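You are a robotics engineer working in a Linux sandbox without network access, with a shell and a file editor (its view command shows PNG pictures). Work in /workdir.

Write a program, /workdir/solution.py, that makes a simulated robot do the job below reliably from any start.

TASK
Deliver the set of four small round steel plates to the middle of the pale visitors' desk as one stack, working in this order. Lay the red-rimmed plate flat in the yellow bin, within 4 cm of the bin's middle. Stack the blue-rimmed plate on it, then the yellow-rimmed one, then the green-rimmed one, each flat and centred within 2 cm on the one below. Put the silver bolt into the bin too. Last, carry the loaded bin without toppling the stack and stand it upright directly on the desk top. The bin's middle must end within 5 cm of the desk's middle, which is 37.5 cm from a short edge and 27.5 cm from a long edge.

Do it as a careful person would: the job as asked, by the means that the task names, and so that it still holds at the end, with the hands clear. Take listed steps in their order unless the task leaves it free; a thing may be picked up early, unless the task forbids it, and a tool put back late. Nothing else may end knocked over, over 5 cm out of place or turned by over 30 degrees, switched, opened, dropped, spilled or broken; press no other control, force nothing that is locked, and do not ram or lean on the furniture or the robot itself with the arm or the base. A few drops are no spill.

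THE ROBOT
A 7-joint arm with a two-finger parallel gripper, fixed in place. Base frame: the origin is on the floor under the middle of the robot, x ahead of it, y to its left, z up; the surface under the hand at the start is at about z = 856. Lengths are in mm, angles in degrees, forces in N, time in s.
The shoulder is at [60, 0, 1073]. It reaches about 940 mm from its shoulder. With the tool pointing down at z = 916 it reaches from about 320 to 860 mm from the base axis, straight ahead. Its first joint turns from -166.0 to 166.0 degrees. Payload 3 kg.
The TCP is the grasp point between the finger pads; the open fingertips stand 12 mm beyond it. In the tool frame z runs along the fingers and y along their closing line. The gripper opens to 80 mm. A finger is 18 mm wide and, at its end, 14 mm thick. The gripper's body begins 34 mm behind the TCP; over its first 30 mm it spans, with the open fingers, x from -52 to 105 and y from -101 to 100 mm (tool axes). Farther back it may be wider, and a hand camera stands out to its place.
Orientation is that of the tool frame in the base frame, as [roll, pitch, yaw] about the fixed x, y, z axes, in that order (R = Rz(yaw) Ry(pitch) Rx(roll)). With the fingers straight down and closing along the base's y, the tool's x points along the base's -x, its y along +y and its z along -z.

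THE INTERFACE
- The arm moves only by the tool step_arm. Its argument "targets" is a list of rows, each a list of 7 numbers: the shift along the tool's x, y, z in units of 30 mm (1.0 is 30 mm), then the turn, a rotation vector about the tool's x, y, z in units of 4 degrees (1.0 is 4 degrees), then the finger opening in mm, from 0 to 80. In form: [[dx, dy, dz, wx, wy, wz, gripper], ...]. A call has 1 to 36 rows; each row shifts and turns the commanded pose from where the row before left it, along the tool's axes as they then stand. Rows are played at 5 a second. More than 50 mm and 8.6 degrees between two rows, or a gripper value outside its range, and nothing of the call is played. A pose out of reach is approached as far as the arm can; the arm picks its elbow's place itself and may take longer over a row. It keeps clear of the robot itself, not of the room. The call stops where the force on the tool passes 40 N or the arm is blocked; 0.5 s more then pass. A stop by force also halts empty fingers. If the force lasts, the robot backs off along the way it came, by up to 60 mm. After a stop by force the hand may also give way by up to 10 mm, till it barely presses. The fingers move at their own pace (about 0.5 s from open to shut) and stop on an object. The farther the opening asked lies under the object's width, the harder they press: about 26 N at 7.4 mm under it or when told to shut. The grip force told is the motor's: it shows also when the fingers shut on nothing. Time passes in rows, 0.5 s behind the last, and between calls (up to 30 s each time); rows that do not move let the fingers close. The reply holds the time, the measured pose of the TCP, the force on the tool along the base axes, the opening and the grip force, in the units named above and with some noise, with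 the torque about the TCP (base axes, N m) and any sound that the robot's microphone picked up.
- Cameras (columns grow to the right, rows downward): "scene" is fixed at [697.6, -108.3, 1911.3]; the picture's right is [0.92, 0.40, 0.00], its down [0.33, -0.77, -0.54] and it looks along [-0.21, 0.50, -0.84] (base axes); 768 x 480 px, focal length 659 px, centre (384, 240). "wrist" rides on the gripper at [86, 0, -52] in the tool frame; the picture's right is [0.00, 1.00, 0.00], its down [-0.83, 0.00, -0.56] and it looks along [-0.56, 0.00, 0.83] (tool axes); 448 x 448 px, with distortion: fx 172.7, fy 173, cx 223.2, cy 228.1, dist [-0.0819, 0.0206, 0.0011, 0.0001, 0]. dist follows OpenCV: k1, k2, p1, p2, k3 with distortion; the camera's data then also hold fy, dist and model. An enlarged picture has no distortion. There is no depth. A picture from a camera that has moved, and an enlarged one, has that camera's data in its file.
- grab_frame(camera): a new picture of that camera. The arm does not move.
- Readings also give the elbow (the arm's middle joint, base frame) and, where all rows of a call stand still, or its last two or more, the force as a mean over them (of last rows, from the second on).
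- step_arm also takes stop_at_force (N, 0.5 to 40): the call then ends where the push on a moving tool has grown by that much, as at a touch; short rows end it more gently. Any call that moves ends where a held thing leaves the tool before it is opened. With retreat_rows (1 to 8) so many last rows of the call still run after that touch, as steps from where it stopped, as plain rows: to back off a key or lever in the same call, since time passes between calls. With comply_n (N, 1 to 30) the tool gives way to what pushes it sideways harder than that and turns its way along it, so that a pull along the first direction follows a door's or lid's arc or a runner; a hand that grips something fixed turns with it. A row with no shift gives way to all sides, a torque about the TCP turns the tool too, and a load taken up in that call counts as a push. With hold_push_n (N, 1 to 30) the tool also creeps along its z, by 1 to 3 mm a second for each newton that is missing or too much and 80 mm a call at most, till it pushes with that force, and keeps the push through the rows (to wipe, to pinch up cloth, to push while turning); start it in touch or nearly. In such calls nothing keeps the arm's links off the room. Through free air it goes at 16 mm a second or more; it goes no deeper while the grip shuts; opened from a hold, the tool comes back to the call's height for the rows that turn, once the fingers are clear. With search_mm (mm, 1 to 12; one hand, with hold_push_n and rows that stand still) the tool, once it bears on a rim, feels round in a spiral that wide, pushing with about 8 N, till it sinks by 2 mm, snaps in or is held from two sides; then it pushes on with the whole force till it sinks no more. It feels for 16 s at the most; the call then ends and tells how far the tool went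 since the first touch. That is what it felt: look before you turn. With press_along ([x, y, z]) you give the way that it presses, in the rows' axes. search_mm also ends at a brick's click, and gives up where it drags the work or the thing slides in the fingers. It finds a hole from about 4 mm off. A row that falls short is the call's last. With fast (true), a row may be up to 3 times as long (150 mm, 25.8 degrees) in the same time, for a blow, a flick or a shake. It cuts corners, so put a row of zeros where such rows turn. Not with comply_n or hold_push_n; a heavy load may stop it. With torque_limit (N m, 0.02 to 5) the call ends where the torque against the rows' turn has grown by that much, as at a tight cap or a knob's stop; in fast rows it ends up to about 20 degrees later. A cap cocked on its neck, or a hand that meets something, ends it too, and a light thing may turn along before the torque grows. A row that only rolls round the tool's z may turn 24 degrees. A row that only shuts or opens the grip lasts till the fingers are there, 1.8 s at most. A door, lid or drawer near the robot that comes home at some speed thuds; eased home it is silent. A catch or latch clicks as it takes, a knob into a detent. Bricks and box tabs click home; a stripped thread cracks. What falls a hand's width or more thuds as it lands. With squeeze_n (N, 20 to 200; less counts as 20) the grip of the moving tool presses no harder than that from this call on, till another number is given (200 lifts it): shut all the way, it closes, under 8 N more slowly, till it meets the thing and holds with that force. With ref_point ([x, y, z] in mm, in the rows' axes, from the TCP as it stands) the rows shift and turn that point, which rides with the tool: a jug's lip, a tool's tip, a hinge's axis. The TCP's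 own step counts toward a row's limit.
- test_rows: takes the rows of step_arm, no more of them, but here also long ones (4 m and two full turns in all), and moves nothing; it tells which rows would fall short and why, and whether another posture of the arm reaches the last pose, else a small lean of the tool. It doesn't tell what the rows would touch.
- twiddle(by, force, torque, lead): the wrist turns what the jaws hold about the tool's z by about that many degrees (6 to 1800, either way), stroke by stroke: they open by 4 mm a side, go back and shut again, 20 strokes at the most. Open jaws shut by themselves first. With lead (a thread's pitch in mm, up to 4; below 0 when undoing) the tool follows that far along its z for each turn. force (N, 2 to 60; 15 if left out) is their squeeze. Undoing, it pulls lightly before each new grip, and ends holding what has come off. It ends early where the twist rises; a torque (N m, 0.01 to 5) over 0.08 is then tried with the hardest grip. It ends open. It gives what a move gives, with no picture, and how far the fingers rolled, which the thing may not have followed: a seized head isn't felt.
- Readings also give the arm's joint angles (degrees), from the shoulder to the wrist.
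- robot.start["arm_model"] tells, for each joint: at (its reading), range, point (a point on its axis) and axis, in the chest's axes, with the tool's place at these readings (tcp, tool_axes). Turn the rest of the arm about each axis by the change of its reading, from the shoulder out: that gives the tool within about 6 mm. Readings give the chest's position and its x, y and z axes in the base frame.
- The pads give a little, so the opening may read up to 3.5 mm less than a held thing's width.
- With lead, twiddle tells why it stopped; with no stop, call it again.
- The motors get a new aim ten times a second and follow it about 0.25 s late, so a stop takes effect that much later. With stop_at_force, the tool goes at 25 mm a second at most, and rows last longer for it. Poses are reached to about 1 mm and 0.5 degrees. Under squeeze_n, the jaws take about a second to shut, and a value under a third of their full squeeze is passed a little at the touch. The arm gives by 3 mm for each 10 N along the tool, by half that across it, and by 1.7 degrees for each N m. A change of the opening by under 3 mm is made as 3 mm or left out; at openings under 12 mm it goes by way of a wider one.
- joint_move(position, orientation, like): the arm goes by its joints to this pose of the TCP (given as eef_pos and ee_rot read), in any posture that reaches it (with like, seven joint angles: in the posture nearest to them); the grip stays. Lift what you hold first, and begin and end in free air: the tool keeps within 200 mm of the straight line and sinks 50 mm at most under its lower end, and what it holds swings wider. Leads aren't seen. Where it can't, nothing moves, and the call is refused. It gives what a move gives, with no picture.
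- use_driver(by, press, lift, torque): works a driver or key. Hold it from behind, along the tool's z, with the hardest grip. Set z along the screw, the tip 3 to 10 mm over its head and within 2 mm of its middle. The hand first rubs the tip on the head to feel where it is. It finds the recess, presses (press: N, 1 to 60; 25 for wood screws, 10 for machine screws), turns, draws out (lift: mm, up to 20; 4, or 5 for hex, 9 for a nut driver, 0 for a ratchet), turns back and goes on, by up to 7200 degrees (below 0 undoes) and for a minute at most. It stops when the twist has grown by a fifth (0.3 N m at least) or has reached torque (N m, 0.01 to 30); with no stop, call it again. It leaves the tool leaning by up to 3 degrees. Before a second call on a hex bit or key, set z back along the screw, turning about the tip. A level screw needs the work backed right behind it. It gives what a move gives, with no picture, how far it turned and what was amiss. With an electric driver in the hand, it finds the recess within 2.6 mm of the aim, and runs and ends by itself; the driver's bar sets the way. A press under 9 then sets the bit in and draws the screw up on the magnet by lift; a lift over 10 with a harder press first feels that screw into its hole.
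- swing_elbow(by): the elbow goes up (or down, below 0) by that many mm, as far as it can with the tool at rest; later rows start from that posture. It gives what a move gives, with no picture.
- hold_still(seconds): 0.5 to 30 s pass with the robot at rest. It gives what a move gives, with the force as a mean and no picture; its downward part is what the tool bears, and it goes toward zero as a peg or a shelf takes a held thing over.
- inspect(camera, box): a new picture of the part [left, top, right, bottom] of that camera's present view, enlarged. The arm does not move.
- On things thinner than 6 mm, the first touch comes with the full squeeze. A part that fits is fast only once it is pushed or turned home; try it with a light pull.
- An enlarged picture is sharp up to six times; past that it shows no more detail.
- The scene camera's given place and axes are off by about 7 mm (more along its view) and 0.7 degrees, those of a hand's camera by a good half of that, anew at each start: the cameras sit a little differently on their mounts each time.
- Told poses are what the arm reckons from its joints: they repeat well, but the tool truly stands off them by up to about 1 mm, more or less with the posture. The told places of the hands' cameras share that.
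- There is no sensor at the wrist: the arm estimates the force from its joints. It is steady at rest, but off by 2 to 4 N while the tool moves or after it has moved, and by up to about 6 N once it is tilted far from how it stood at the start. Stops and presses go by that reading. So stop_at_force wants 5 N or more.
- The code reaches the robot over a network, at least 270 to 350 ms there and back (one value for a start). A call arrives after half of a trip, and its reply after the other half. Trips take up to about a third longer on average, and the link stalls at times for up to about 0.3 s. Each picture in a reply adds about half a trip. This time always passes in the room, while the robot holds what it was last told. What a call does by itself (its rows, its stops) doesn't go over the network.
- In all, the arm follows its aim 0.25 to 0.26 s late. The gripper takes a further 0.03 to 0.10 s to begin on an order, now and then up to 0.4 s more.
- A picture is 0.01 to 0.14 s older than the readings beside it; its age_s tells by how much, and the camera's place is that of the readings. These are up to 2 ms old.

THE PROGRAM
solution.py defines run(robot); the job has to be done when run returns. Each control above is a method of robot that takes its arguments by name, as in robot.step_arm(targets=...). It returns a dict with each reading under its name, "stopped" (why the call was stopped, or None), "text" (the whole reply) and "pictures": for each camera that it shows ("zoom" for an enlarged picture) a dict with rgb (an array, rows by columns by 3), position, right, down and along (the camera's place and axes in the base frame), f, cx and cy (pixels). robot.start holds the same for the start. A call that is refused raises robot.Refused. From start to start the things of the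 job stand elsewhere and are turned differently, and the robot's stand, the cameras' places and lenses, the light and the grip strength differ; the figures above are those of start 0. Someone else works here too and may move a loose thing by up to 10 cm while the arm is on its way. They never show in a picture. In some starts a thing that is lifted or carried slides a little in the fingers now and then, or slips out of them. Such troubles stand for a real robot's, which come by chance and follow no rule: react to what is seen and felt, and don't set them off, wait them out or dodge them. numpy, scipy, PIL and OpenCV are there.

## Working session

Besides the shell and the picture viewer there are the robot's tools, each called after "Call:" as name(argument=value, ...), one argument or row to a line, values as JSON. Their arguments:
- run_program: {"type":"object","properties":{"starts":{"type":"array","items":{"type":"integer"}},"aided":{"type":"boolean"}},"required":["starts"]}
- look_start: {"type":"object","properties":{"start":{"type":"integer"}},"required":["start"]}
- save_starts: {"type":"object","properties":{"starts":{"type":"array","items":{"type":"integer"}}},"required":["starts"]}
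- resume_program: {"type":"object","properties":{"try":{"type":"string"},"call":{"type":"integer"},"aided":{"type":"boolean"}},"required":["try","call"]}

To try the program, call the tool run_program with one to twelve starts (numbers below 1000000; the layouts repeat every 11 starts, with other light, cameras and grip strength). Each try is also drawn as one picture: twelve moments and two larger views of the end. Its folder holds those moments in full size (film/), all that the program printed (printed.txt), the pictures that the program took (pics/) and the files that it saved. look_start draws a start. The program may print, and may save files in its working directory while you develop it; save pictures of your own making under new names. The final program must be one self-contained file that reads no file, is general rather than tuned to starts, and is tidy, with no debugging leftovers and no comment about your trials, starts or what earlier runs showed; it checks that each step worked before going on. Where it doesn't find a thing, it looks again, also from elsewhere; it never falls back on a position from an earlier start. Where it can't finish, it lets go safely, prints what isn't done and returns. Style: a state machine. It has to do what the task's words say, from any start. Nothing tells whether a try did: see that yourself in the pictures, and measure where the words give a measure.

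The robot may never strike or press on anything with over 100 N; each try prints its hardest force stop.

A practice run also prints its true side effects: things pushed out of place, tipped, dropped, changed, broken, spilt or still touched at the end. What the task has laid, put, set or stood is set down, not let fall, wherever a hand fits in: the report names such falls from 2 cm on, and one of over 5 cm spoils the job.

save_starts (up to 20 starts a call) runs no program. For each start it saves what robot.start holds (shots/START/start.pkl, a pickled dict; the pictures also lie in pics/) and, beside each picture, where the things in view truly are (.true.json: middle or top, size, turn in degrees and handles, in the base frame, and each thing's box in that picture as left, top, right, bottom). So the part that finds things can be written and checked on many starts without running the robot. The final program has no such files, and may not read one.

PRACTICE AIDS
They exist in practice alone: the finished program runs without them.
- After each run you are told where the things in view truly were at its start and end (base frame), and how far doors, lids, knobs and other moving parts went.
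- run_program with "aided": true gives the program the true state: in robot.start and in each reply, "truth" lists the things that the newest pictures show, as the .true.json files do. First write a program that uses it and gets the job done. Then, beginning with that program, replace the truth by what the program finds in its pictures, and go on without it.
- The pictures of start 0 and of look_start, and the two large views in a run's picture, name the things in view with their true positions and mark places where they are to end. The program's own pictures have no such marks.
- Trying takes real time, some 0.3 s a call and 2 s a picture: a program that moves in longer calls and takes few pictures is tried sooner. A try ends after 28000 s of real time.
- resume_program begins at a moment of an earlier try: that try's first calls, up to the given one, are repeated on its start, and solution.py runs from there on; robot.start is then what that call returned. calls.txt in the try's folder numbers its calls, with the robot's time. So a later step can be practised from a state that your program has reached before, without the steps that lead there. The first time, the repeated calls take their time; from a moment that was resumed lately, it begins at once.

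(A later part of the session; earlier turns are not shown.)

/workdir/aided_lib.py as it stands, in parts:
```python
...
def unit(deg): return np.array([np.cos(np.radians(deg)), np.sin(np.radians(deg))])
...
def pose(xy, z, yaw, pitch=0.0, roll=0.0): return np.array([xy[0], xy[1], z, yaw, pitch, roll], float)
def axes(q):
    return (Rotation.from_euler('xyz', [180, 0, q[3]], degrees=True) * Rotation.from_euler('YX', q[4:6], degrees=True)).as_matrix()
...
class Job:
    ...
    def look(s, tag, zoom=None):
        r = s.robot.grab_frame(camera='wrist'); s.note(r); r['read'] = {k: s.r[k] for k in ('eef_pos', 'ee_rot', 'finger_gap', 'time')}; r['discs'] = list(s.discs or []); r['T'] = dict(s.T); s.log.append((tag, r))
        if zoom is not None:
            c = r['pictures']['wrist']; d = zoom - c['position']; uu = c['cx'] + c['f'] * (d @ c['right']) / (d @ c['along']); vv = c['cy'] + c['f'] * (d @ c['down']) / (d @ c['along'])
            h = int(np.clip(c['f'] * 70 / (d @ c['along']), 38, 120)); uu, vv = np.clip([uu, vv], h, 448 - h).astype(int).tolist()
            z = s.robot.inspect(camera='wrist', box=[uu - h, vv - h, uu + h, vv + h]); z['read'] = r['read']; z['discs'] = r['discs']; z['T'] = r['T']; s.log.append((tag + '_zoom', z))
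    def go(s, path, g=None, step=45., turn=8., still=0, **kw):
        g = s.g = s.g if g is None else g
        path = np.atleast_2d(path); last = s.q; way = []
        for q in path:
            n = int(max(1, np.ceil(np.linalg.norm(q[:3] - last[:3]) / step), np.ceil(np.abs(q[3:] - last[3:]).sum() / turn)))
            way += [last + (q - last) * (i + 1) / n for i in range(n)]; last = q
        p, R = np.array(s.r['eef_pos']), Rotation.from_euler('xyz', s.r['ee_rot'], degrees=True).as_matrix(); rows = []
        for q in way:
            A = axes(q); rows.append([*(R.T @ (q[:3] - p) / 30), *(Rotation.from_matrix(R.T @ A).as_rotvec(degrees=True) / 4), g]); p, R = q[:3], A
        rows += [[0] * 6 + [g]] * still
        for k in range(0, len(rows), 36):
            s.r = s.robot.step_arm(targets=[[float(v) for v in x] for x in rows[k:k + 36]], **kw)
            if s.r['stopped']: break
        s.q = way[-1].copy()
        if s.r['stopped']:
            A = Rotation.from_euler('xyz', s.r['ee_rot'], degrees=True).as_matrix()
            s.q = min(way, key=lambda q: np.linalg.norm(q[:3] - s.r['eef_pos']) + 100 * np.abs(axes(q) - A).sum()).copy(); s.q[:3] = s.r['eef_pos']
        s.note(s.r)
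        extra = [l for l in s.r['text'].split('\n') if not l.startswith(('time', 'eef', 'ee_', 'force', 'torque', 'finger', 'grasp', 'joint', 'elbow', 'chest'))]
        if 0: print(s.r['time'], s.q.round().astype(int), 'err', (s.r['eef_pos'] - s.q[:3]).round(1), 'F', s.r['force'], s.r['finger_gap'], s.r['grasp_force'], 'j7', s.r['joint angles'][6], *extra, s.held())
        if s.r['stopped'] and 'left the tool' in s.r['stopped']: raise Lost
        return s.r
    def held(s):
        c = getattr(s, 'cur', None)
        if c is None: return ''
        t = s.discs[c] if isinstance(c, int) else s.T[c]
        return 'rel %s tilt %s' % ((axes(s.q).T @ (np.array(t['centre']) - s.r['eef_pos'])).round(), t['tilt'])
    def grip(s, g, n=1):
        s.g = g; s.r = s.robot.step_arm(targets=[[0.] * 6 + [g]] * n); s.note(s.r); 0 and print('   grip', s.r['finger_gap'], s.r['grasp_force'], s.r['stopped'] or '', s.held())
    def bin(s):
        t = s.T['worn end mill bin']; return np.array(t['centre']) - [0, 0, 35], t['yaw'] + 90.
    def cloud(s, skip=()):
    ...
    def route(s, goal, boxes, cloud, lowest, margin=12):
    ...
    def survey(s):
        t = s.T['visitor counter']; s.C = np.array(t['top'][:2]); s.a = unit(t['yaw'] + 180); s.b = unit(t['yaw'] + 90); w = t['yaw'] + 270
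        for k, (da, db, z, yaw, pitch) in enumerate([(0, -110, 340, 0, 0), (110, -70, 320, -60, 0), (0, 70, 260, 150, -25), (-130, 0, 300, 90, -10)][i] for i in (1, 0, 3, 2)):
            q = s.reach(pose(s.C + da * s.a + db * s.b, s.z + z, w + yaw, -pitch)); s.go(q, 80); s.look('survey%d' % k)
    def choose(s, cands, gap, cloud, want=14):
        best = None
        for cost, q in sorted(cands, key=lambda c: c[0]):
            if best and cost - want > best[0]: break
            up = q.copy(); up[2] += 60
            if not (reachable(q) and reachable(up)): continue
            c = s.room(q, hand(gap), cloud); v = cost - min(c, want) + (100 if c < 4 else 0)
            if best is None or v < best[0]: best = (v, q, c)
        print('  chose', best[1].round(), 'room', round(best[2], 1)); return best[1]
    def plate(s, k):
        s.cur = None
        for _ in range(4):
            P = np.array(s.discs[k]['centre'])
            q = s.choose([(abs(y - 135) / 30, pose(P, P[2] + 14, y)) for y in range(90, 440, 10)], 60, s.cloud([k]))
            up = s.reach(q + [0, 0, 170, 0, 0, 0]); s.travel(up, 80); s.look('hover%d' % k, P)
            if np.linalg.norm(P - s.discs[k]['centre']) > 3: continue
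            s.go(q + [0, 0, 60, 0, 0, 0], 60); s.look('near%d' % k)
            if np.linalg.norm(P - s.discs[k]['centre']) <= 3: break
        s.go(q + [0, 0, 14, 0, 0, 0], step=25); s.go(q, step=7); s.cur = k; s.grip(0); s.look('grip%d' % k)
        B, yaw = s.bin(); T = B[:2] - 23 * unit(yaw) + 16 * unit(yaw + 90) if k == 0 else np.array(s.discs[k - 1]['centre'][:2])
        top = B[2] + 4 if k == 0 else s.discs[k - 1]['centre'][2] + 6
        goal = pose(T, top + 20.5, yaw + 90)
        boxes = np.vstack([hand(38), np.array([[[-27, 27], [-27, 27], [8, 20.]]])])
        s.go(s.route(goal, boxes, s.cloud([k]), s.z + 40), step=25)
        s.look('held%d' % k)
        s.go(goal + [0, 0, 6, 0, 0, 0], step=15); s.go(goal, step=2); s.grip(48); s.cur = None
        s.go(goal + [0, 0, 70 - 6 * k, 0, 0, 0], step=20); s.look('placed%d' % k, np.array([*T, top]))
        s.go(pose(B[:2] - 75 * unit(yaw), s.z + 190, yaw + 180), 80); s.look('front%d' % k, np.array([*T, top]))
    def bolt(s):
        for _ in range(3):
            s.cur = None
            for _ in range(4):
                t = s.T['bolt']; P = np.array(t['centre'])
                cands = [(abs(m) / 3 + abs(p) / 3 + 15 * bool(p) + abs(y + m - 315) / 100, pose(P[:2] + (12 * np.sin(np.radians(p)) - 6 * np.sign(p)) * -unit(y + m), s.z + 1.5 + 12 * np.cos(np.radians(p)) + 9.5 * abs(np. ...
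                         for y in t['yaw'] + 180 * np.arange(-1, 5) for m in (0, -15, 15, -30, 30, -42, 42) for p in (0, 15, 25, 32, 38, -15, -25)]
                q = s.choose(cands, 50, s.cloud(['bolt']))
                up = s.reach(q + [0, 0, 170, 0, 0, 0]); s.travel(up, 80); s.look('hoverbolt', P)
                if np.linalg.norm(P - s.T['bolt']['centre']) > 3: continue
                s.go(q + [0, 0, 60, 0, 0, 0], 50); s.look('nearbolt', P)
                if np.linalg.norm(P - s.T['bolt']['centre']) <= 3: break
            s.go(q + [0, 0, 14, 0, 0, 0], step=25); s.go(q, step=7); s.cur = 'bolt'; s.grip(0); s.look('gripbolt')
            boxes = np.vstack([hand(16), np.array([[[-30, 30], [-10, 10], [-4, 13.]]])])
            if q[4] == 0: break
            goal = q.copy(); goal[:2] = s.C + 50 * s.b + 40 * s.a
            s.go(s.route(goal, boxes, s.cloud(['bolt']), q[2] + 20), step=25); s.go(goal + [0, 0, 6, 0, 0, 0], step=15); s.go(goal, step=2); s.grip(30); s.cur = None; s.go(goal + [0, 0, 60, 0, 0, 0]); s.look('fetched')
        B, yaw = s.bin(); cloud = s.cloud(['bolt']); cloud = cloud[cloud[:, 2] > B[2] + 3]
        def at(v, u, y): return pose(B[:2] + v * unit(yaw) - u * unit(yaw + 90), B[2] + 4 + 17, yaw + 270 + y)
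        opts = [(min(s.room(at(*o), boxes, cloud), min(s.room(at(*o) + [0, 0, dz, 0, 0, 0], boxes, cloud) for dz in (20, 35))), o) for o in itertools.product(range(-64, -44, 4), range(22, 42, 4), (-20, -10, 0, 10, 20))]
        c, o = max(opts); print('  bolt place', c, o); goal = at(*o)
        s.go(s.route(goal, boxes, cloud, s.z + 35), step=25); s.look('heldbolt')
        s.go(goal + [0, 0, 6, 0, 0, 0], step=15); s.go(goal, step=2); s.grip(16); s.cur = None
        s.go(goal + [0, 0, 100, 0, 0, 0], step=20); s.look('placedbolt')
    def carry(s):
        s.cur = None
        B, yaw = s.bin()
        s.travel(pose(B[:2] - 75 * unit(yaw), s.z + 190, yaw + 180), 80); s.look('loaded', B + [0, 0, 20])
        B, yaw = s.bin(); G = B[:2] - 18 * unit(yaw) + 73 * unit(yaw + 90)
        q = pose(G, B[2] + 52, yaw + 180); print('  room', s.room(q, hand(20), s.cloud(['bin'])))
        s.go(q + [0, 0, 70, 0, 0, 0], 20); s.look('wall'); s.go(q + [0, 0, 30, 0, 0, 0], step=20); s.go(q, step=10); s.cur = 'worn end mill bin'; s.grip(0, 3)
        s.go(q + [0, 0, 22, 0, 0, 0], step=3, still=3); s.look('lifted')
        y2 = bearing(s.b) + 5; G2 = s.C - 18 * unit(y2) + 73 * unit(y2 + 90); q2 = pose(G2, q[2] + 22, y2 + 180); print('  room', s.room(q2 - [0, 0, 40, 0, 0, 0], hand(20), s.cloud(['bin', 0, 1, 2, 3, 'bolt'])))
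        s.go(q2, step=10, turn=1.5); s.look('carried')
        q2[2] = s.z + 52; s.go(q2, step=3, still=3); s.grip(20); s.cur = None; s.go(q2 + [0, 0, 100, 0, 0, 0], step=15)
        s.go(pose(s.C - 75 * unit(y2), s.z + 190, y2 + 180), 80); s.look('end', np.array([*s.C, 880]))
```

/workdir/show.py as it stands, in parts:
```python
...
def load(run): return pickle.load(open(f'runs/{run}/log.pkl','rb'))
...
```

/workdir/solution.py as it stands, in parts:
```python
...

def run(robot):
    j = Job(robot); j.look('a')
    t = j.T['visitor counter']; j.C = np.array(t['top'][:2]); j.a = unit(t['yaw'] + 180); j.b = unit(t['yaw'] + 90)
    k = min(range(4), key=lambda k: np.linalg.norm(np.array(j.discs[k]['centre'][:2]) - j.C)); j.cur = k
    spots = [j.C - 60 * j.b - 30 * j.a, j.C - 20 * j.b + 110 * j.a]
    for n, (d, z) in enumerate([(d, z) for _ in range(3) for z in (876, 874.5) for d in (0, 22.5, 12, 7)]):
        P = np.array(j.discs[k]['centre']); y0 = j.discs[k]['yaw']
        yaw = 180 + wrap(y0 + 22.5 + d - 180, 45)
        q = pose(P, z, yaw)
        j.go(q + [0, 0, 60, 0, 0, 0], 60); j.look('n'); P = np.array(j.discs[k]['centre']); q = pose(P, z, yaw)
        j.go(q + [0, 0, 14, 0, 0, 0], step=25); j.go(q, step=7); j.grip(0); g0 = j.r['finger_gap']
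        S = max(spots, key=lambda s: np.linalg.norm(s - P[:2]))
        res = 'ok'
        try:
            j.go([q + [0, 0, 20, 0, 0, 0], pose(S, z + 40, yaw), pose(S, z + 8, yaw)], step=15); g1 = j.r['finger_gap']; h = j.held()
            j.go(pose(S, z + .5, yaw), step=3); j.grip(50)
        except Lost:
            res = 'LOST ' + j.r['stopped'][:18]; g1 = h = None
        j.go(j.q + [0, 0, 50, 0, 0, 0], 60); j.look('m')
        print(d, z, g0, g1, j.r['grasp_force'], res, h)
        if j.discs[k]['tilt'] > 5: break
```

```bash
cd /workdir; df -h . | tail -1; python3 - <<'E'
import pickle,numpy as np
L=pickle.load(open('runs/008_start2/log.pkl','rb'))
for tag,r in L[5:7]:
    for k,c in r['pictures'].items(): print(tag,k,{a:(np.round(b,4).tolist() if not isinstance(b,str) else b) for a,b in c.items() if a!='rgb'}, list(r))
src=open('aided_lib.py').read()
src=src.replace("s.cur = k; s.grip(0); s.look('grip%d' % k)","""s.look('down%d' % k)
        if np.linalg.norm(P - s.discs[k]['centre']) > 4: s.go(q + [0, 0, 60, 0, 0, 0], 60); return s.plate(k)
        s.cur = k; s.grip(0); s.look('grip%d' % k)""")
src=src.replace("s.cur = 'bolt'; s.grip(0); s.look('gripbolt')","""s.look('downbolt')
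            if np.linalg.norm(P - s.T['bolt']['centre']) > 4: s.go(q + [0, 0, 60, 0, 0, 0], 50); return s.bolt()
            s.cur = 'bolt'; s.grip(0); s.look('gripbolt')""")
src=src.replace("print('  chose'","0 and print('  chose'").replace("print('  bolt place'","0 and print('  bolt place'").replace("print('  room'","0 and print('  room'")
src=src.replace("""        s.go(s.route(goal, boxes, s.cloud([k]), s.z + 40), step=25)
""","""        porch = pose(T - 150 * unit(yaw), 945, yaw + 90)
        s.go(s.route(porch, boxes, s.cloud([k]), s.z + 40), step=25); s.go(porch, step=20); s.look('porch%d' % k)
        if np.linalg.norm(s.bin()[0] - B) > 4:
            s.go(porch + [0, 0, 100, 0, 0, 0]); s.look('binmoved'); B, yaw = s.bin(); T = B[:2] - 23 * unit(yaw) + 16 * unit(yaw + 90) if k == 0 else np.array(s.discs[k - 1]['centre'][:2])
            top = B[2] + 4 if k == 0 else s.discs[k - 1]['centre'][2] + 6
            goal = pose(T, top + 20.5, yaw + 90); s.go(pose(T, 1045, yaw + 90))
        s.go(pose(T, 945, yaw + 90), step=15)
""")
src=src.replace("        s.look('held%d' % k)","        s.look('held%d' % k); s.rel(k, 14)").replace("s.look('heldbolt')","s.look('heldbolt'); s.rel('bolt', 5)").replace("s.look('carried')","s.look('carried'); print('bin', s.held())")
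src=src.replace("    def grip(s","""    def rel(s, c, z):
        t = s.discs[c] if isinstance(c, int) else s.T[c]; d = axes(s.q).T @ (np.array(t['centre']) - s.r['eef_pos'])
        if np.abs(d - [0, 0, z]).max() > 2.5 or t['tilt'] > 5: print('SLID', c, s.held())
    def grip(s""")
src=src.replace("        if s.r['stopped'] and 'left","        if s.r['stopped']: print('STOP', s.log[-1][0], s.r['stopped'][:40], 'of', len(rows), s.q.round().astype(int))\n        if s.r['stopped'] and 'left")
src=src.replace("range(90, 440, 10)","range(130, 440, 10)")
src+='''
def run(robot):
    j = Job(robot)
    try:
        j.survey()
        for step in [lambda k=k: j.plate(k) for k in range(4)] + [j.bolt, j.carry]:
            for _ in range(4):
                try:
                    step(); break
                except Lost:
                    j.look('lost'); j.go(j.q + [0, 0, 90, 0, 0, 0], 80); j.look('lost2')
                    t = j.discs[j.cur] if isinstance(j.cur, int) else j.T[j.cur]; print('  LOST', j.cur, t['centre'], t['tilt'])
                    if t['tilt'] > 8 or (j.cur != 'worn end mill bin' and t['centre'][2] > 870): return
        print('done', j.r['time'])
    finally:
        for tag, r in j.log:
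            for c in r['pictures'].values(): c['rgb'] = cv2.imencode('.png', c['rgb'])[1]
        pickle.dump(j.log, open('log.pkl', 'wb'))
'''
open('solution.py','w').write('import cv2\n'+src); open('aided2.py','w').write('import cv2\n'+src)
E
```

```text
/dev/vda        252G  1.7G   80G   3% /
hover0 wrist {'position': [529.7, 502.7, 1098.1], 'right': [0.7648, 0.6443, 0.0047], 'down': [0.5318, -0.6353, 0.56], 'along': [0.3638, -0.4259, -0.8284], 'f': 172.7, 'cx': 223.2, 'cy': 228.1, 'fy': 173.0, 'dist': [-0.0819, 0.0206, 0.0011, 0.0001, 0.0], 'model': 'radial', 'age_s': 0.032} ['stopped', 'text', 'taken', 'truth', 'pictures', 'read', 'discs', 'T']
hover0_zoom zoom {'position': [529.7, 502.7, 1098.1], 'right': [0.7646, 0.6445, 0.0048], 'down': [0.5319, -0.6352, 0.56], 'along': [0.364, -0.4257, -0.8284], 'f': 765.1, 'cx': 234.0, 'cy': 425.7, 'age_s': 0.016} ['stopped', 'text', '4.43 times; it has an f, cx and cy of its own', 'truth', 'pictures', 'read', 'discs', 'T']
```

Call:
run_program(
  starts=[3,4,5,6,7,8,9,10,11,12,13,14],
  aided=true,
)

```text
start 3: the program ran to its end; ended at 159 s after 111 calls; force stops 0; side effects: none; picture: runs/010_start3/film.png
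truly, at the start (base frame, mm): stop disc middle [391.0, 353.0, 862.0], turned -22.0 degrees; mill bin top [750.0, 329.0, 879.0], turned -45.0 degrees; stop disc middle [481.0, 589.0, 862.0], turned 117.0 degrees; stop disc middle [498.0, 420.0, 862.0], turned -17.0 degrees; stop disc middle [464.0, 173.0, 862.0], turned -36.0 degrees; bolt middle [605.0, 419.0, 865.0], turned -131.0 degrees; worn end mill bin middle [750.0, 329.0, 910.0], turned -45.0 degrees; visitor counter top [536.0, 519.0, 856.0], turned -64.0 degrees; potted plant middle [323.0, 592.0, 933.0], turned -45.0 degrees; bowl of dried flowers middle [367.0, 729.0, 911.0], turned -45.0 degrees
truly, at the end (base frame, mm): stop disc middle [722.0, 324.0, 884.0], turned -22.0 degrees; mill bin top [750.0, 329.0, 878.0], turned -45.0 degrees; stop disc middle [722.0, 324.0, 896.0], turned 112.0 degrees; stop disc middle [722.0, 324.0, 908.0], turned -12.0 degrees; stop disc middle [718.0, 318.0, 920.0], turned -23.0 degrees; bolt middle [605.0, 419.0, 865.0], turned -131.0 degrees; worn end mill bin middle [750.0, 329.0, 909.0], turned -45.0 degrees; visitor counter top [536.0, 519.0, 856.0], turned -64.0 degrees; bench scale middle [737.0, 316.0, 865.0], turned -45.0 degrees
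truly, parts that move: bench scale tare button slides from 0 (shut) to 2 (open) mm: 0.2 at the start, 0.2 to 2 on the way, 2 at the end
  MOVED disc 0 [391.0, 353.0, 862.0] [420.0, 295.0, 862.0] tcp [391. 353. 890. 130.   0.   0.]
STOP porch3 stopped in row 10: the held thing left t of 10 [723 323 946 135   0   0]
  LOST 3 [718.0, 318.0, 920.0] 0

start 4: the program ran to its end; ended at 241 s after 164 calls; force stops 0; side effects: none; picture: runs/010_start4/film.png
truly, at the start (base frame, mm): stop disc middle [535.0, 456.0, 862.0], turned -110.0 degrees; mill bin top [669.0, 294.0, 879.0], turned -45.0 degrees; stop disc middle [470.0, 333.0, 862.0], turned 100.0 degrees; stop disc middle [351.0, 348.0, 862.0], turned 3.0 degrees; stop disc middle [470.0, 172.0, 862.0], turned -94.0 degrees; bolt middle [684.0, 489.0, 865.0], turned 77.0 degrees; worn end mill bin middle [669.0, 295.0, 910.0], turned -45.0 degrees; visitor counter top [501.0, 484.0, 856.0], turned -64.0 degrees; potted plant middle [242.0, 556.0, 933.0], turned -45.0 degrees
truly, at the end (base frame, mm): stop disc middle [474.0, 487.0, 866.0], turned -120.0 degrees; stop disc middle [473.0, 488.0, 878.0], turned 92.0 degrees; stop disc middle [473.0, 488.0, 890.0], turned -16.0 degrees; stop disc middle [474.0, 488.0, 902.0], turned -103.0 degrees; bolt middle [470.0, 430.0, 869.0], turned 120.0 degrees; worn end mill bin middle [502.0, 484.0, 891.0], turned -59.0 degrees; potted plant middle [242.0, 556.0, 933.0], turned -45.0 degrees; bowl of dried flowers middle [286.0, 694.0, 911.0], turned -45.0 degrees; bench scale middle [656.0, 281.0, 865.0], turned -45.0 degrees; leaflet box middle [540.0, 745.0, 886.0], turned -64.0 degrees; bench scale tare button middle [634.0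, 182.0, 875.0], slid to -0.0 (shut 0.0, open 2.0)
truly, parts that move: bench scale tare button slides from 0 (shut) to 2 (open) mm: 0.2 at the start, -0 to 2 on the way, -0 at the end
  MOVED disc 0 [639.0, 292.0, 902.0] [473.0, 490.0, 903.0] tcp [448. 537. 948. 211.   0.   0.]
  MOVED disc 1 [638.0, 292.0, 914.0] [472.0, 490.0, 915.0] tcp [448. 537. 948. 211.   0.   0.]
  MOVED disc 2 [639.0, 291.0, 926.0] [472.0, 489.0, 927.0] tcp [448. 537. 948. 211.   0.   0.]
  MOVED disc 3 [640.0, 291.0, 938.0] [473.0, 489.0, 939.0] tcp [448. 537. 948. 211.   0.   0.]
bin rel [-18. -71.  22.] tilt 3
done 239.3

start 5: the program ran to its end; ended at 232 s after 156 calls; force stops 0; side effects: none; picture: runs/010_start5/film.png
truly, at the start (base frame, mm): stop disc middle [404.0, 520.0, 862.0], turned -50.0 degrees; mill bin top [669.0, 269.0, 879.0], turned -45.0 degrees; stop disc middle [427.0, 340.0, 862.0], turned -24.0 degrees; stop disc middle [470.0, 196.0, 862.0], turned 34.0 degrees; stop disc middle [447.0, 30.0, 862.0], turned 128.0 degrees; bolt middle [561.0, 545.0, 865.0], turned -177.0 degrees; worn end mill bin middle [669.0, 269.0, 910.0], turned -45.0 degrees; visitor counter top [501.0, 413.0, 856.0], turned -64.0 degrees; potted plant middle [242.0, 531.0, 933.0], turned -45.0 degrees; bowl of dried flowers middle [285.0, 669.0, 911.0], turned -45.0 degrees
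truly, at the end (base frame, mm): stop disc middle [474.0, 415.0, 866.0], turned -70.0 degrees; mill bin top [501.0, 414.0, 860.0], turned -59.0 degrees; stop disc middle [474.0, 415.0, 878.0], turned -36.0 degrees; stop disc middle [475.0, 416.0, 890.0], turned 19.0 degrees; stop disc middle [475.0, 416.0, 902.0], turned 119.0 degrees; bolt middle [468.0, 362.0, 869.0], turned 120.0 degrees; worn end mill bin middle [501.0, 414.0, 891.0], turned -59.0 degrees; potted plant middle [242.0, 531.0, 933.0], turned -45.0 degrees; bench scale middle [656.0, 256.0, 865.0], turned -45.0 degrees; bench scale tare button middle [634.0, 157.0, 875.0], slid to -0.0 (shut 0.0, open 2.0); leaflet box middle [540.0, 674.0, 886.0], turned -64.0 degrees; bowl of dried flowers middle [285.0, 669.0, 911.0], turned -45.0 degrees
truly, parts that move: bench scale tare button slides from 0 (shut) to 2 (open) mm: 0.2 at the start, -0 to 2 on the way, -0 at the end
  MOVED disc 2 [470.0, 196.0, 862.0] [460.0, 260.0, 862.0] tcp [470. 196. 890. 160.   0.   0.]
  MOVED disc 2 [460.0, 260.0, 862.0] [456.0, 278.0, 862.0] tcp [470. 196. 876. 160.   0.   0.]
SLID bolt rel [-3. -1.  4.] tilt 0
  MOVED disc 0 [640.0, 266.0, 902.0] [472.0, 417.0, 902.0] tcp [448. 466. 948. 211.   0.   0.]
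  MOVED disc 1 [641.0, 266.0, 914.0] [473.0, 418.0, 914.0] tcp [448. 466. 948. 211.   0.   0.]
  MOVED disc 2 [642.0, 266.0, 926.0] [474.0, 417.0, 926.0] tcp [448. 466. 948. 211.   0.   0.]
  MOVED disc 3 [642.0, 266.0, 937.0] [474.0, 417.0, 938.0] tcp [448. 466. 948. 211.   0.   0.]
bin rel [-18. -71.  22.] tilt 4
done 230.9

start 6: the program ran to its end; ended at 238 s after 164 calls; force stops 0; side effects: none; picture: runs/010_start6/film.png
truly, at the start (base frame, mm): stop disc middle [270.0, 317.0, 862.0], turned -131.0 degrees; mill bin top [631.0, 256.0, 879.0], turned -45.0 degrees; stop disc middle [404.0, 612.0, 862.0], turned -63.0 degrees; stop disc middle [423.0, 91.0, 862.0], turned -69.0 degrees; stop disc middle [387.0, 288.0, 862.0], turned -44.0 degrees; bolt middle [692.0, 531.0, 865.0], turned -115.0 degrees; worn end mill bin middle [631.0, 256.0, 910.0], turned -45.0 degrees; visitor counter top [466.0, 448.0, 856.0], turned -64.0 degrees; potted plant middle [204.0, 518.0, 933.0], turned -45.0 degrees
truly, at the end (base frame, mm): stop disc middle [437.0, 451.0, 866.0], turned -150.0 degrees; mill bin top [465.0, 449.0, 860.0], turned -59.0 degrees; stop disc middle [437.0, 451.0, 878.0], turned -127.0 degrees; stop disc middle [437.0, 452.0, 890.0], turned -81.0 degrees; stop disc middle [437.0, 452.0, 902.0], turned -53.0 degrees; bolt middle [432.0, 394.0, 869.0], turned -60.0 degrees; worn end mill bin middle [465.0, 449.0, 891.0], turned -59.0 degrees; visitor counter top [466.0, 448.0, 856.0], turned -64.0 degrees; potted plant middle [204.0, 518.0, 933.0], turned -45.0 degrees; bowl of dried flowers middle [248.0, 655.0, 911.0], turned -45.0 degrees; bench scale middle [618.0, 243.0, 865.0], turned -45.0 degrees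; leaflet box middle [505.0, 709.0, 886.0], turned -64.0 degrees; bench scale tare button middle [596.0, 144.0, 875.0], slid to -0.0 (shut 0.0, open 2.0)
truly, parts that move: bench scale tare button slides from 0 (shut) to 2 (open) mm: 0.2 at the start, -0 to 2 on the way, -0 at the end
  MOVED disc 0 [601.0, 253.0, 901.0] [436.0, 451.0, 902.0] tcp [413. 501. 948. 211.   0.   0.]
  MOVED disc 1 [602.0, 252.0, 913.0] [436.0, 451.0, 914.0] tcp [413. 501. 948. 211.   0.   0.]
  MOVED disc 2 [602.0, 253.0, 925.0] [436.0, 451.0, 926.0] tcp [413. 501. 948. 211.   0.   0.]
  MOVED disc 3 [602.0, 252.0, 937.0] [436.0, 451.0, 938.0] tcp [413. 501. 948. 211.   0.   0.]
bin rel [-18. -71.  21.] tilt 3
done 237.0

start 7: the program ran to its end; ended at 237 s after 156 calls; force stops 0; side effects: none; picture: runs/010_start7/film.png
truly, at the start (base frame, mm): stop disc middle [411.0, 418.0, 862.0], turned 141.0 degrees; mill bin top [659.0, 285.0, 879.0], turned -45.0 degrees; stop disc middle [501.0, 534.0, 862.0], turned 56.0 degrees; stop disc middle [414.0, 266.0, 862.0], turned 27.0 degrees; stop disc middle [484.0, 181.0, 862.0], turned -127.0 degrees; bolt middle [483.0, 403.0, 865.0], turned -141.0 degrees; worn end mill bin middle [659.0, 285.0, 910.0], turned -45.0 degrees; visitor counter top [501.0, 484.0, 856.0], turned -64.0 degrees; potted plant middle [232.0, 547.0, 933.0], turned -45.0 degrees; bowl of dried flowers middle [276.0, 684.0, 911.0], turned -45.0 degrees
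truly, at the end (base frame, mm): stop disc middle [472.0, 486.0, 866.0], turned -38.0 degrees; mill bin top [499.0, 484.0, 860.0], turned -59.0 degrees; stop disc middle [471.0, 485.0, 878.0], turned 37.0 degrees; stop disc middle [471.0, 485.0, 890.0], turned 17.0 degrees; stop disc middle [471.0, 486.0, 902.0], turned 174.0 degrees; bolt middle [470.0, 426.0, 869.0], turned 120.0 degrees; worn end mill bin middle [499.0, 484.0, 891.0], turned -59.0 degrees; visitor counter top [501.0, 484.0, 856.0], turned -64.0 degrees; potted plant middle [232.0, 547.0, 933.0], turned -45.0 degrees; bowl of dried flowers middle [276.0, 684.0, 911.0], turned -45.0 degrees; bench scale middle [646.0, 272.0, 865.0], turned -45.0 degrees; leaflet box middle [540.0, 745.0, 886.0], turned -64.0 degrees; bench scale tare button middle [624.0, 172.0, 875.0], slid to -0.0 (shut 0.0, open 2.0)
truly, parts that move: bench scale tare button slides from 0 (shut) to 2 (open) mm: 0.2 at the start, -0 to 2 on the way, -0 at the end
  MOVED disc 0 [411.0, 418.0, 862.0] [381.0, 455.0, 862.0] tcp [411. 418. 890. 130.   0.   0.]
  MOVED disc 0 [381.0, 455.0, 862.0] [355.0, 488.0, 862.0] tcp [411. 418. 876. 130.   0.   0.]
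  MOVED disc 0 [629.0, 281.0, 902.0] [472.0, 487.0, 904.0] tcp [448. 537. 948. 211.   0.   0.]
  MOVED disc 1 [629.0, 280.0, 914.0] [471.0, 487.0, 916.0] tcp [448. 537. 948. 211.   0.   0.]
  MOVED disc 2 [630.0, 280.0, 926.0] [472.0, 486.0, 928.0] tcp [448. 537. 948. 211.   0.   0.]
  MOVED disc 3 [630.0, 280.0, 938.0] [472.0, 486.0, 940.0] tcp [448. 537. 948. 211.   0.   0.]
bin rel [-17. -72.  21.] tilt 3
done 235.6

start 8: the program ran to its end; ended at 270 s after 194 calls; force stops 1, the hardest at 45 N; side effects: none; picture: runs/010_start8/film.png
truly, at the start (base frame, mm): stop disc middle [515.0, 320.0, 862.0], turned -85.0 degrees; mill bin top [756.0, 253.0, 879.0], turned -45.0 degrees; stop disc middle [612.0, 561.0, 862.0], turned -145.0 degrees; stop disc middle [401.0, 248.0, 862.0], turned -24.0 degrees; stop disc middle [581.0, 172.0, 862.0], turned -78.0 degrees; bolt middle [707.0, 567.0, 865.0], turned 153.0 degrees; worn end mill bin middle [756.0, 253.0, 910.0], turned -45.0 degrees; visitor counter top [537.0, 448.0, 856.0], turned -64.0 degrees; potted plant middle [329.0, 515.0, 933.0], turned -45.0 degrees
truly, at the end (base frame, mm): stop disc middle [509.0, 449.0, 866.0], turned -94.0 degrees; mill bin top [536.0, 448.0, 860.0], turned -59.0 degrees; stop disc middle [622.0, 295.0, 862.0], turned -156.0 degrees; stop disc middle [625.0, 294.0, 874.0], turned -20.0 degrees; stop disc middle [624.0, 295.0, 886.0], turned -122.0 degrees; bolt middle [504.0, 395.0, 869.0], turned 119.0 degrees; worn end mill bin middle [536.0, 448.0, 891.0], turned -59.0 degrees; visitor counter top [537.0, 448.0, 856.0], turned -64.0 degrees; potted plant middle [329.0, 515.0, 933.0], turned -45.0 degrees; bowl of dried flowers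 middle [373.0, 653.0, 911.0], turned -45.0 degrees; leaflet box middle [575.0, 709.0, 886.0], turned -64.0 degrees; bench scale middle [743.0, 240.0, 865.0], turned -45.0 degrees; bench scale tare button middle [721.0, 140.0, 875.0], slid to -0.0 (shut 0.0, open 2.0)
truly, parts that move: bench scale tare button slides from 0 (shut) to 2 (open) mm: 0.2 at the start, -0 to 1.4 on the way, -0 at the end
STOP grip1 stopped in row 7: the held thing left th of 29 [613 478 896 139   0   0]
  LOST 1 [615.0, 519.0, 862.0] 0
STOP grip1 stopped in row 18: the held thing left t of 27 [620 274 979 133   0   0]
  LOST 1 [622.0, 295.0, 862.0] 0
STOP near1 stopped in row 2: the force on the tool  of 2 [625 296 896 140   0   0]
SLID 1 rel [110. -44.  83.] tilt 0
  MOVED disc 0 [729.0, 249.0, 901.0] [509.0, 451.0, 902.0] tcp [484. 501. 948. 211.   0.   0.]
bin rel [-17. -71.  21.] tilt 3
done 269.1

start 9: the program crashed; ended at 18 s after 13 calls; force stops 0; side effects: none; picture: runs/010_start9/film.png
truly, at the start (base frame, mm): stop disc middle [582.0, 564.0, 862.0], turned -107.0 degrees; mill bin top [728.0, 352.0, 879.0], turned -45.0 degrees; stop disc middle [436.0, 518.0, 862.0], turned 132.0 degrees; stop disc middle [420.0, 222.0, 862.0], turned -63.0 degrees; stop disc middle [396.0, 338.0, 862.0], turned 72.0 degrees; bolt middle [514.0, 616.0, 865.0], turned 105.0 degrees; worn end mill bin middle [728.0, 352.0, 910.0], turned -45.0 degrees; visitor counter top [501.0, 554.0, 856.0], turned -64.0 degrees; potted plant middle [301.0, 614.0, 933.0], turned -45.0 degrees
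truly, at the end (base frame, mm): stop disc middle [582.0, 564.0, 862.0], turned -107.0 degrees; mill bin top [728.0, 352.0, 879.0], turned -45.0 degrees; stop disc middle [436.0, 518.0, 862.0], turned 132.0 degrees; stop disc middle [420.0, 222.0, 862.0], turned -63.0 degrees; stop disc middle [396.0, 338.0, 862.0], turned 72.0 degrees; bolt middle [514.0, 616.0, 865.0], turned 105.0 degrees; worn end mill bin middle [728.0, 352.0, 910.0], turned -45.0 degrees; visitor counter top [501.0, 554.0, 856.0], turned -64.0 degrees; potted plant middle [301.0, 614.0, 933.0], turned -45.0 degrees; leaflet box middle [540.0, 815.0, 886.0], turned -64.0 degrees; bowl of dried flowers middle [344.0, 752.0, 911.0], turned -45.0 degrees; bench scale middle [715.0, 339.0, 865.0], turned -45.0 degrees
truly, parts that move: bench scale tare button slides from 0 (shut) to 2 (open) mm: 0.2 at the start, 0.2 to 0.2 on the way, 0.2 at the end
Traceback (most recent call last):
  File "solution.py", line 225, in run
    step(); break
    ~~~~^^
  File "solution.py", line 222, in <lambda>
    for step in [lambda k=k: j.plate(k) for k in range(4)] + [j.bolt, j.carry]:
                             ~~~~~~~^^^
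  File "solution.py", line 158, in plate
    s.go(q + [0, 0, 60, 0, 0, 0], 60); s.look('near%d' % k)
    ~~~~^^^^^^^^^^^^^^^^^^^^^^^^^^^^^
  File "solution.py", line 81, in go
    s.r = s.robot.step_arm(targets=[[float(v) for v in x] for x in rows[k:k + 36]], **kw)
          ~~~~~~~~~~~~~~~~^^^^^^^^^^^^^^^^^^^^^^^^^^^^^^^^^^^^^^^^^^^^^^^^^^^^^^^^^^^^^^^
Refused: row 1 steps farther than a row can; nothing moved

start 10: the program ran to its end; ended at 224 s after 147 calls; force stops 0; side effects: none; picture: runs/010_start10/film.png
truly, at the start (base frame, mm): stop disc middle [356.0, 632.0, 862.0], turned 59.0 degrees; mill bin top [672.0, 337.0, 879.0], turned -45.0 degrees; stop disc middle [479.0, 391.0, 862.0], turned -97.0 degrees; stop disc middle [407.0, 175.0, 862.0], turned 128.0 degrees; stop disc middle [509.0, 198.0, 862.0], turned -51.0 degrees; bolt middle [417.0, 525.0, 865.0], turned 79.0 degrees; worn end mill bin middle [672.0, 337.0, 910.0], turned -45.0 degrees; visitor counter top [501.0, 484.0, 856.0], turned -64.0 degrees; bench scale tare button middle [637.0, 224.0, 875.0], slid to 0.2 (shut 0.0, open 2.0); bench scale middle [659.0, 324.0, 865.0], turned -45.0 degrees
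truly, at the end (base frame, mm): stop disc middle [471.0, 488.0, 866.0], turned -171.0 degrees; mill bin top [501.0, 485.0, 860.0], turned -59.0 degrees; stop disc middle [471.0, 488.0, 878.0], turned -107.0 degrees; stop disc middle [471.0, 487.0, 890.0], turned 119.0 degrees; stop disc middle [470.0, 486.0, 902.0], turned -110.0 degrees; bolt middle [470.0, 427.0, 869.0], turned 120.0 degrees; worn end mill bin middle [501.0, 485.0, 891.0], turned -59.0 degrees; visitor counter top [501.0, 484.0, 856.0], turned -64.0 degrees; potted plant middle [245.0, 600.0, 933.0], turned -45.0 degrees; bench scale middle [659.0, 324.0, 865.0], turned -45.0 degrees; bench scale tare button middle [637.0, 224.0, 875.0], slid to -0.0 (shut 0.0, open 2.0); bowl of dried flowers middle [289.0, 737.0, 911.0], turned -45.0 degrees; leaflet box middle [540.0, 745.0, 886.0], turned -64.0 degrees
truly, parts that move: bench scale tare button slides from 0 (shut) to 2 (open) mm: 0.2 at the start, -0 to 2 on the way, -0 at the end
  MOVED disc 0 [640.0, 336.0, 901.0] [470.0, 490.0, 901.0] tcp [448. 537. 948. 211.   0.   0.]
  MOVED disc 1 [640.0, 335.0, 913.0] [471.0, 489.0, 913.0] tcp [448. 537. 948. 211.   0.   0.]
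  MOVED disc 2 [641.0, 333.0, 925.0] [471.0, 487.0, 925.0] tcp [448. 537. 948. 211.   0.   0.]
  MOVED disc 3 [641.0, 332.0, 937.0] [470.0, 486.0, 937.0] tcp [448. 537. 948. 211.   0.   0.]
bin rel [-18. -72.  22.] tilt 4
done 223.2

start 11: the program ran to its end; ended at 220 s after 156 calls; force stops 0; side effects: none; picture: runs/010_start11/film.png
truly, at the start (base frame, mm): stop disc middle [349.0, 530.0, 862.0], turned -151.0 degrees; mill bin top [708.0, 371.0, 879.0], turned -45.0 degrees; stop disc middle [515.0, 582.0, 862.0], turned -4.0 degrees; stop disc middle [413.0, 246.0, 862.0], turned -5.0 degrees; stop disc middle [496.0, 282.0, 862.0], turned 147.0 degrees; bolt middle [430.0, 438.0, 865.0], turned 142.0 degrees; worn end mill bin middle [709.0, 371.0, 910.0], turned -45.0 degrees; visitor counter top [536.0, 519.0, 856.0], turned -64.0 degrees; potted plant middle [282.0, 633.0, 933.0], turned -45.0 degrees
truly, at the end (base frame, mm): stop disc middle [509.0, 521.0, 866.0], turned 29.0 degrees; mill bin top [536.0, 520.0, 860.0], turned -59.0 degrees; stop disc middle [509.0, 520.0, 878.0], turned -27.0 degrees; stop disc middle [508.0, 520.0, 890.0], turned -14.0 degrees; stop disc middle [509.0, 520.0, 902.0], turned 135.0 degrees; bolt middle [502.0, 461.0, 869.0], turned 119.0 degrees; worn end mill bin middle [536.0, 520.0, 891.0], turned -59.0 degrees; visitor counter top [536.0, 519.0, 856.0], turned -64.0 degrees; potted plant middle [282.0, 633.0, 933.0], turned -45.0 degrees; bench scale middle [696.0, 358.0, 865.0], turned -45.0 degrees; bench scale tare button middle [674.0, 258.0, 875.0], slid to -0.0 (shut 0.0, open 2.0); bowl of dried flowers middle [325.0, 771.0, 911.0], turned -45.0 degrees; leaflet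 box middle [575.0, 780.0, 886.0], turned -64.0 degrees
truly, parts that move: bench scale tare button slides from 0 (shut) to 2 (open) mm: 0.2 at the start, -0 to 2 on the way, -0 at the end
  MOVED disc 3 [496.0, 282.0, 862.0] [496.0, 334.0, 862.0] tcp [496. 282. 890. 160.   0.   0.]
  MOVED disc 0 [680.0, 368.0, 902.0] [507.0, 522.0, 902.0] tcp [483. 572. 948. 211.   0.   0.]
  MOVED disc 1 [680.0, 367.0, 913.0] [507.0, 521.0, 914.0] tcp [483. 572. 948. 211.   0.   0.]
  MOVED disc 2 [681.0, 366.0, 925.0] [507.0, 520.0, 926.0] tcp [483. 572. 948. 211.   0.   0.]
  MOVED disc 3 [682.0, 365.0, 937.0] [508.0, 519.0, 938.0] tcp [483. 572. 948. 211.   0.   0.]
bin rel [-19. -72.  21.] tilt 3
done 218.6

start 12: the program ran to its end; ended at 273 s after 194 calls; force stops 0; side effects: none; picture: runs/010_start12/film.png
truly, at the start (base frame, mm): stop disc middle [292.0, 520.0, 862.0], turned 52.0 degrees; mill bin top [668.0, 340.0, 879.0], turned -45.0 degrees; stop disc middle [553.0, 414.0, 862.0], turned 119.0 degrees; stop disc middle [371.0, 226.0, 862.0], turned -158.0 degrees; stop disc middle [453.0, 97.0, 862.0], turned 23.0 degrees; bolt middle [693.0, 614.0, 865.0], turned -90.0 degrees; worn end mill bin middle [669.0, 340.0, 910.0], turned -45.0 degrees; visitor counter top [501.0, 484.0, 856.0], turned -64.0 degrees
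truly, at the end (base frame, mm): stop disc middle [473.0, 485.0, 866.0], turned 23.0 degrees; mill bin top [500.0, 484.0, 860.0], turned -59.0 degrees; stop disc middle [472.0, 485.0, 878.0], turned 98.0 degrees; stop disc middle [472.0, 484.0, 890.0], turned 132.0 degrees; stop disc middle [472.0, 483.0, 902.0], turned 8.0 degrees; bolt middle [464.0, 423.0, 869.0], turned -60.0 degrees; worn end mill bin middle [500.0, 484.0, 891.0], turned -59.0 degrees; visitor counter top [501.0, 484.0, 856.0], turned -64.0 degrees; potted plant middle [251.0, 613.0, 933.0], turned -43.0 degrees; bench scale middle [655.0, 327.0, 865.0], turned -45.0 degrees; bench scale tare button middle [633.0, 228.0, 875.0], slid to -0.0 (shut 0.0, open 2.0); leaflet box middle [540.0, 745.0, 886.0], turned -64.0 degrees; bowl of dried flowers middle [285.0, 740.0, 911.0], turned -45.0 degrees
truly, parts that move: bench scale tare button slides from 0 (shut) to 2 (open) mm: 0.2 at the start, -0 to 2 on the way, -0 at the end
  MOVED potted plant [241.0, 603.0, 933.0] [252.0, 614.0, 934.0] -43.0 tcp [292. 520. 890. 150.   0.   0.]
STOP grip1 stopped in row 4: the held thing left th of 17 [552 414 948 130   0   0]
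  LOST 1 [553.0, 415.0, 862.0] 0
STOP grip2 stopped in row 12: the held thing left t of 12 [533 230 920 135   0   0]
  LOST 2 [508.0, 229.0, 862.0] 0
  MOVED disc 0 [638.0, 337.0, 901.0] [473.0, 487.0, 902.0] tcp [448. 537. 948. 211.   0.   0.]
  MOVED disc 1 [638.0, 336.0, 913.0] [473.0, 487.0, 914.0] tcp [448. 537. 948. 211.   0.   0.]
  MOVED disc 2 [639.0, 334.0, 925.0] [473.0, 485.0, 926.0] tcp [448. 537. 948. 211.   0.   0.]
  MOVED disc 3 [640.0, 333.0, 937.0] [473.0, 484.0, 938.0] tcp [448. 537. 948. 211.   0.   0.]
bin rel [-17. -71.  22.] tilt 3
done 271.6

start 13: the program ran to its end; ended at 246 s after 174 calls; force stops 0; side effects: none; picture: runs/010_start13/film.png
truly, at the start (base frame, mm): stop disc middle [584.0, 437.0, 862.0], turned -76.0 degrees; mill bin top [723.0, 285.0, 879.0], turned -45.0 degrees; stop disc middle [501.0, 321.0, 862.0], turned -58.0 degrees; stop disc middle [436.0, 175.0, 862.0], turned -40.0 degrees; stop disc middle [402.0, 262.0, 862.0], turned 9.0 degrees; bolt middle [657.0, 529.0, 865.0], turned 106.0 degrees; worn end mill bin middle [724.0, 286.0, 910.0], turned -45.0 degrees; visitor counter top [501.0, 484.0, 856.0], turned -64.0 degrees
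truly, at the end (base frame, mm): stop disc middle [473.0, 488.0, 866.0], turned -80.0 degrees; mill bin top [500.0, 485.0, 860.0], turned -59.0 degrees; stop disc middle [472.0, 487.0, 878.0], turned -67.0 degrees; stop disc middle [473.0, 488.0, 890.0], turned -46.0 degrees; stop disc middle [473.0, 489.0, 902.0], turned 0.0 degrees; bolt middle [467.0, 432.0, 869.0], turned 120.0 degrees; worn end mill bin middle [500.0, 485.0, 891.0], turned -59.0 degrees; visitor counter top [501.0, 484.0, 856.0], turned -64.0 degrees; potted plant middle [296.0, 548.0, 933.0], turned -45.0 degrees; bowl of dried flowers middle [340.0, 685.0, 911.0], turned -45.0 degrees; leaflet box middle [540.0, 745.0, 886.0], turned -64.0 degrees; bench scale middle [710.0, 273.0, 865.0], turned -45.0 degrees; bench scale tare button middle [689.0, 173.0, 875.0], slid to -0.0 (shut 0.0, open 2.0)
truly, parts that move: bench scale tare button slides from 0 (shut) to 2 (open) mm: 0.2 at the start, -0 to 2 on the way, -0 at the end
  MOVED disc 2 [436.0, 175.0, 862.0] [478.0, 147.0, 862.0] tcp [436. 175. 890. 130.   0.   0.]
  MOVED disc 2 [478.0, 147.0, 862.0] [512.0, 123.0, 862.0] tcp [436. 175. 876. 130.   0.   0.]
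  MOVED disc 0 [693.0, 284.0, 903.0] [473.0, 488.0, 902.0] tcp [448. 537. 948. 211.   0.   0.]
  MOVED disc 1 [693.0, 282.0, 914.0] [472.0, 487.0, 914.0] tcp [448. 537. 948. 211.   0.   0.]
  MOVED disc 2 [694.0, 283.0, 926.0] [473.0, 487.0, 926.0] tcp [448. 537. 948. 211.   0.   0.]
  MOVED disc 3 [695.0, 283.0, 939.0] [473.0, 488.0, 938.0] tcp [448. 537. 948. 211.   0.   0.]
bin rel [-18. -71.  21.] tilt 3
done 245.2

start 14: the program crashed; ended at 202 s after 162 calls; force stops 0; side effects: bolt is still touched; picture: runs/010_start14/film.png
truly, at the start (base frame, mm): stop disc middle [391.0, 353.0, 862.0], turned -22.0 degrees; mill bin top [750.0, 329.0, 879.0], turned -45.0 degrees; stop disc middle [482.0, 589.0, 862.0], turned 117.0 degrees; stop disc middle [499.0, 419.0, 862.0], turned -17.0 degrees; stop disc middle [464.0, 173.0, 862.0], turned -36.0 degrees; bolt middle [605.0, 419.0, 865.0], turned -131.0 degrees; worn end mill bin middle [751.0, 329.0, 910.0], turned -45.0 degrees; visitor counter top [537.0, 519.0, 856.0], turned -64.0 degrees
truly, at the end (base frame, mm): stop disc middle [723.0, 324.0, 884.0], turned -22.0 degrees; mill bin top [750.0, 329.0, 878.0], turned -45.0 degrees; stop disc middle [723.0, 324.0, 896.0], turned 112.0 degrees; stop disc middle [723.0, 325.0, 908.0], turned -12.0 degrees; stop disc middle [724.0, 324.0, 920.0], turned -30.0 degrees; bolt middle [575.0, 531.0, 884.0], turned -90.0 degrees; worn end mill bin middle [750.0, 329.0, 909.0], turned -45.0 degrees; visitor counter top [537.0, 519.0, 856.0], turned -64.0 degrees; leaflet box middle [575.0, 780.0, 886.0], turned -64.0 degrees; bench scale middle [737.0, 316.0, 865.0], turned -45.0 degrees; potted plant middle [323.0, 592.0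, 933.0], turned -45.0 degrees; bowl of dried flowers middle [367.0, 729.0, 911.0], turned -45.0 degrees; bench scale tare button middle [716.0, 216.0, 873.0], slid to 2.0 (shut 0.0, open 2.0)
truly, parts that move: bench scale tare button slides from 0 (shut) to 2 (open) mm: 0.2 at the start, 0.2 to 2 on the way, 2 at the end
STOP grip0 stopped in row 4: the held thing left th of 19 [427 331 896 131   0   0]
  LOST 0 [393.0, 352.0, 862.0] 0
  MOVED disc 0 [393.0, 352.0, 862.0] [429.0, 304.0, 862.0] tcp [393. 352. 890. 130.   0.   0.]
SLID 0 rel [ 1. -1. 17.] tilt 1
STOP grip1 stopped in row 5: the held thing left th of 28 [498 544 895 139   0   0]
  LOST 1 [491.0, 566.0, 862.0] 0
Traceback (most recent call last):
  File "solution.py", line 225, in run
    step(); break
    ~~~~^^
  File "solution.py", line 196, in bolt
    s.go(s.route(goal, boxes, s.cloud(['bolt']), q[2] + 20), step=25); s.go(goal + [0, 0, 6, 0, 0, 0], step=15); s.go(goal, step=2); s.grip(30); s.cur = None; s.go(goal + [0, 0, 60, 0, 0, 0]); s.look('fetched')
                                                                       ~~~~^^^^^^^^^^^^^^^^^^^^^^^^^^^^^^^^^^^^
  File "solution.py", line 81, in go
    s.r = s.robot.step_arm(targets=[[float(v) for v in x] for x in rows[k:k + 36]], **kw)
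          ~~~~~~~~~~~~~~~~^^^^^^^^^^^^^^^^^^^^^^^^^^^^^^^^^^^^^^^^^^^^^^^^^^^^^^^^^^^^^^^
Refused: row 1 steps farther than a row can; nothing moved
```

```bash
cd /workdir; tail -5 runs/010_start9/calls.txt | cut -c1-300; tail -4 runs/010_start14/calls.txt | cut -c1-300; python3 - <<'E'
import pickle
for s in (9,14):
    L=pickle.load(open(f'runs/010_start{s}/log.pkl','rb'))
    for tag,r in L[-4:]: print(s,tag,r.get('read'))
E
```

```text
8 13.2 s grab_frame
9 14.5 s step_arm
10 16.6 s step_arm
11 16.9 s grab_frame
12 17.5 s inspect
158 196.0 s grab_frame
159 197.6 s step_arm
160 197.9 s grab_frame
161 201.1 s step_arm
9 survey2 {'eef_pos': [557.9, 437.0, 1157.1], 'ee_rot': [179.8, -10.4, -64.0], 'finger_gap': 80.2, 'time': 9.3}
9 survey3 {'eef_pos': [563.7, 584.8, 1116.4], 'ee_rot': [-179.9, -25.1, -4.1], 'finger_gap': 80.2, 'time': 12.8}
9 hover0 {'eef_pos': [565.4, 579.9, 1106.1], 'ee_rot': [-179.8, -20.8, -39.7], 'finger_gap': 80.2, 'time': 16.6}
9 hover0_zoom {'eef_pos': [565.4, 579.9, 1106.1], 'ee_rot': [-179.8, -20.8, -39.7], 'finger_gap': 80.2, 'time': 16.6}
14 nearbolt {'eef_pos': [604.3, 418.5, 932.9], 'ee_rot': [-179.9, -25.0, -89.0], 'finger_gap': 49.7, 'time': 192.4}
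14 nearbolt_zoom {'eef_pos': [604.3, 418.5, 932.9], 'ee_rot': [-179.9, -25.0, -89.0], 'finger_gap': 49.7, 'time': 192.4}
14 downbolt {'eef_pos': [604.9, 417.4, 872.0], 'ee_rot': [-180.0, -24.9, -89.0], 'finger_gap': 49.7, 'time': 195.7}
14 gripbolt {'eef_pos': [604.9, 417.4, 872.3], 'ee_rot': [-180.0, -24.9, -89.0], 'finger_gap': 8.8, 'time': 197.6}
```

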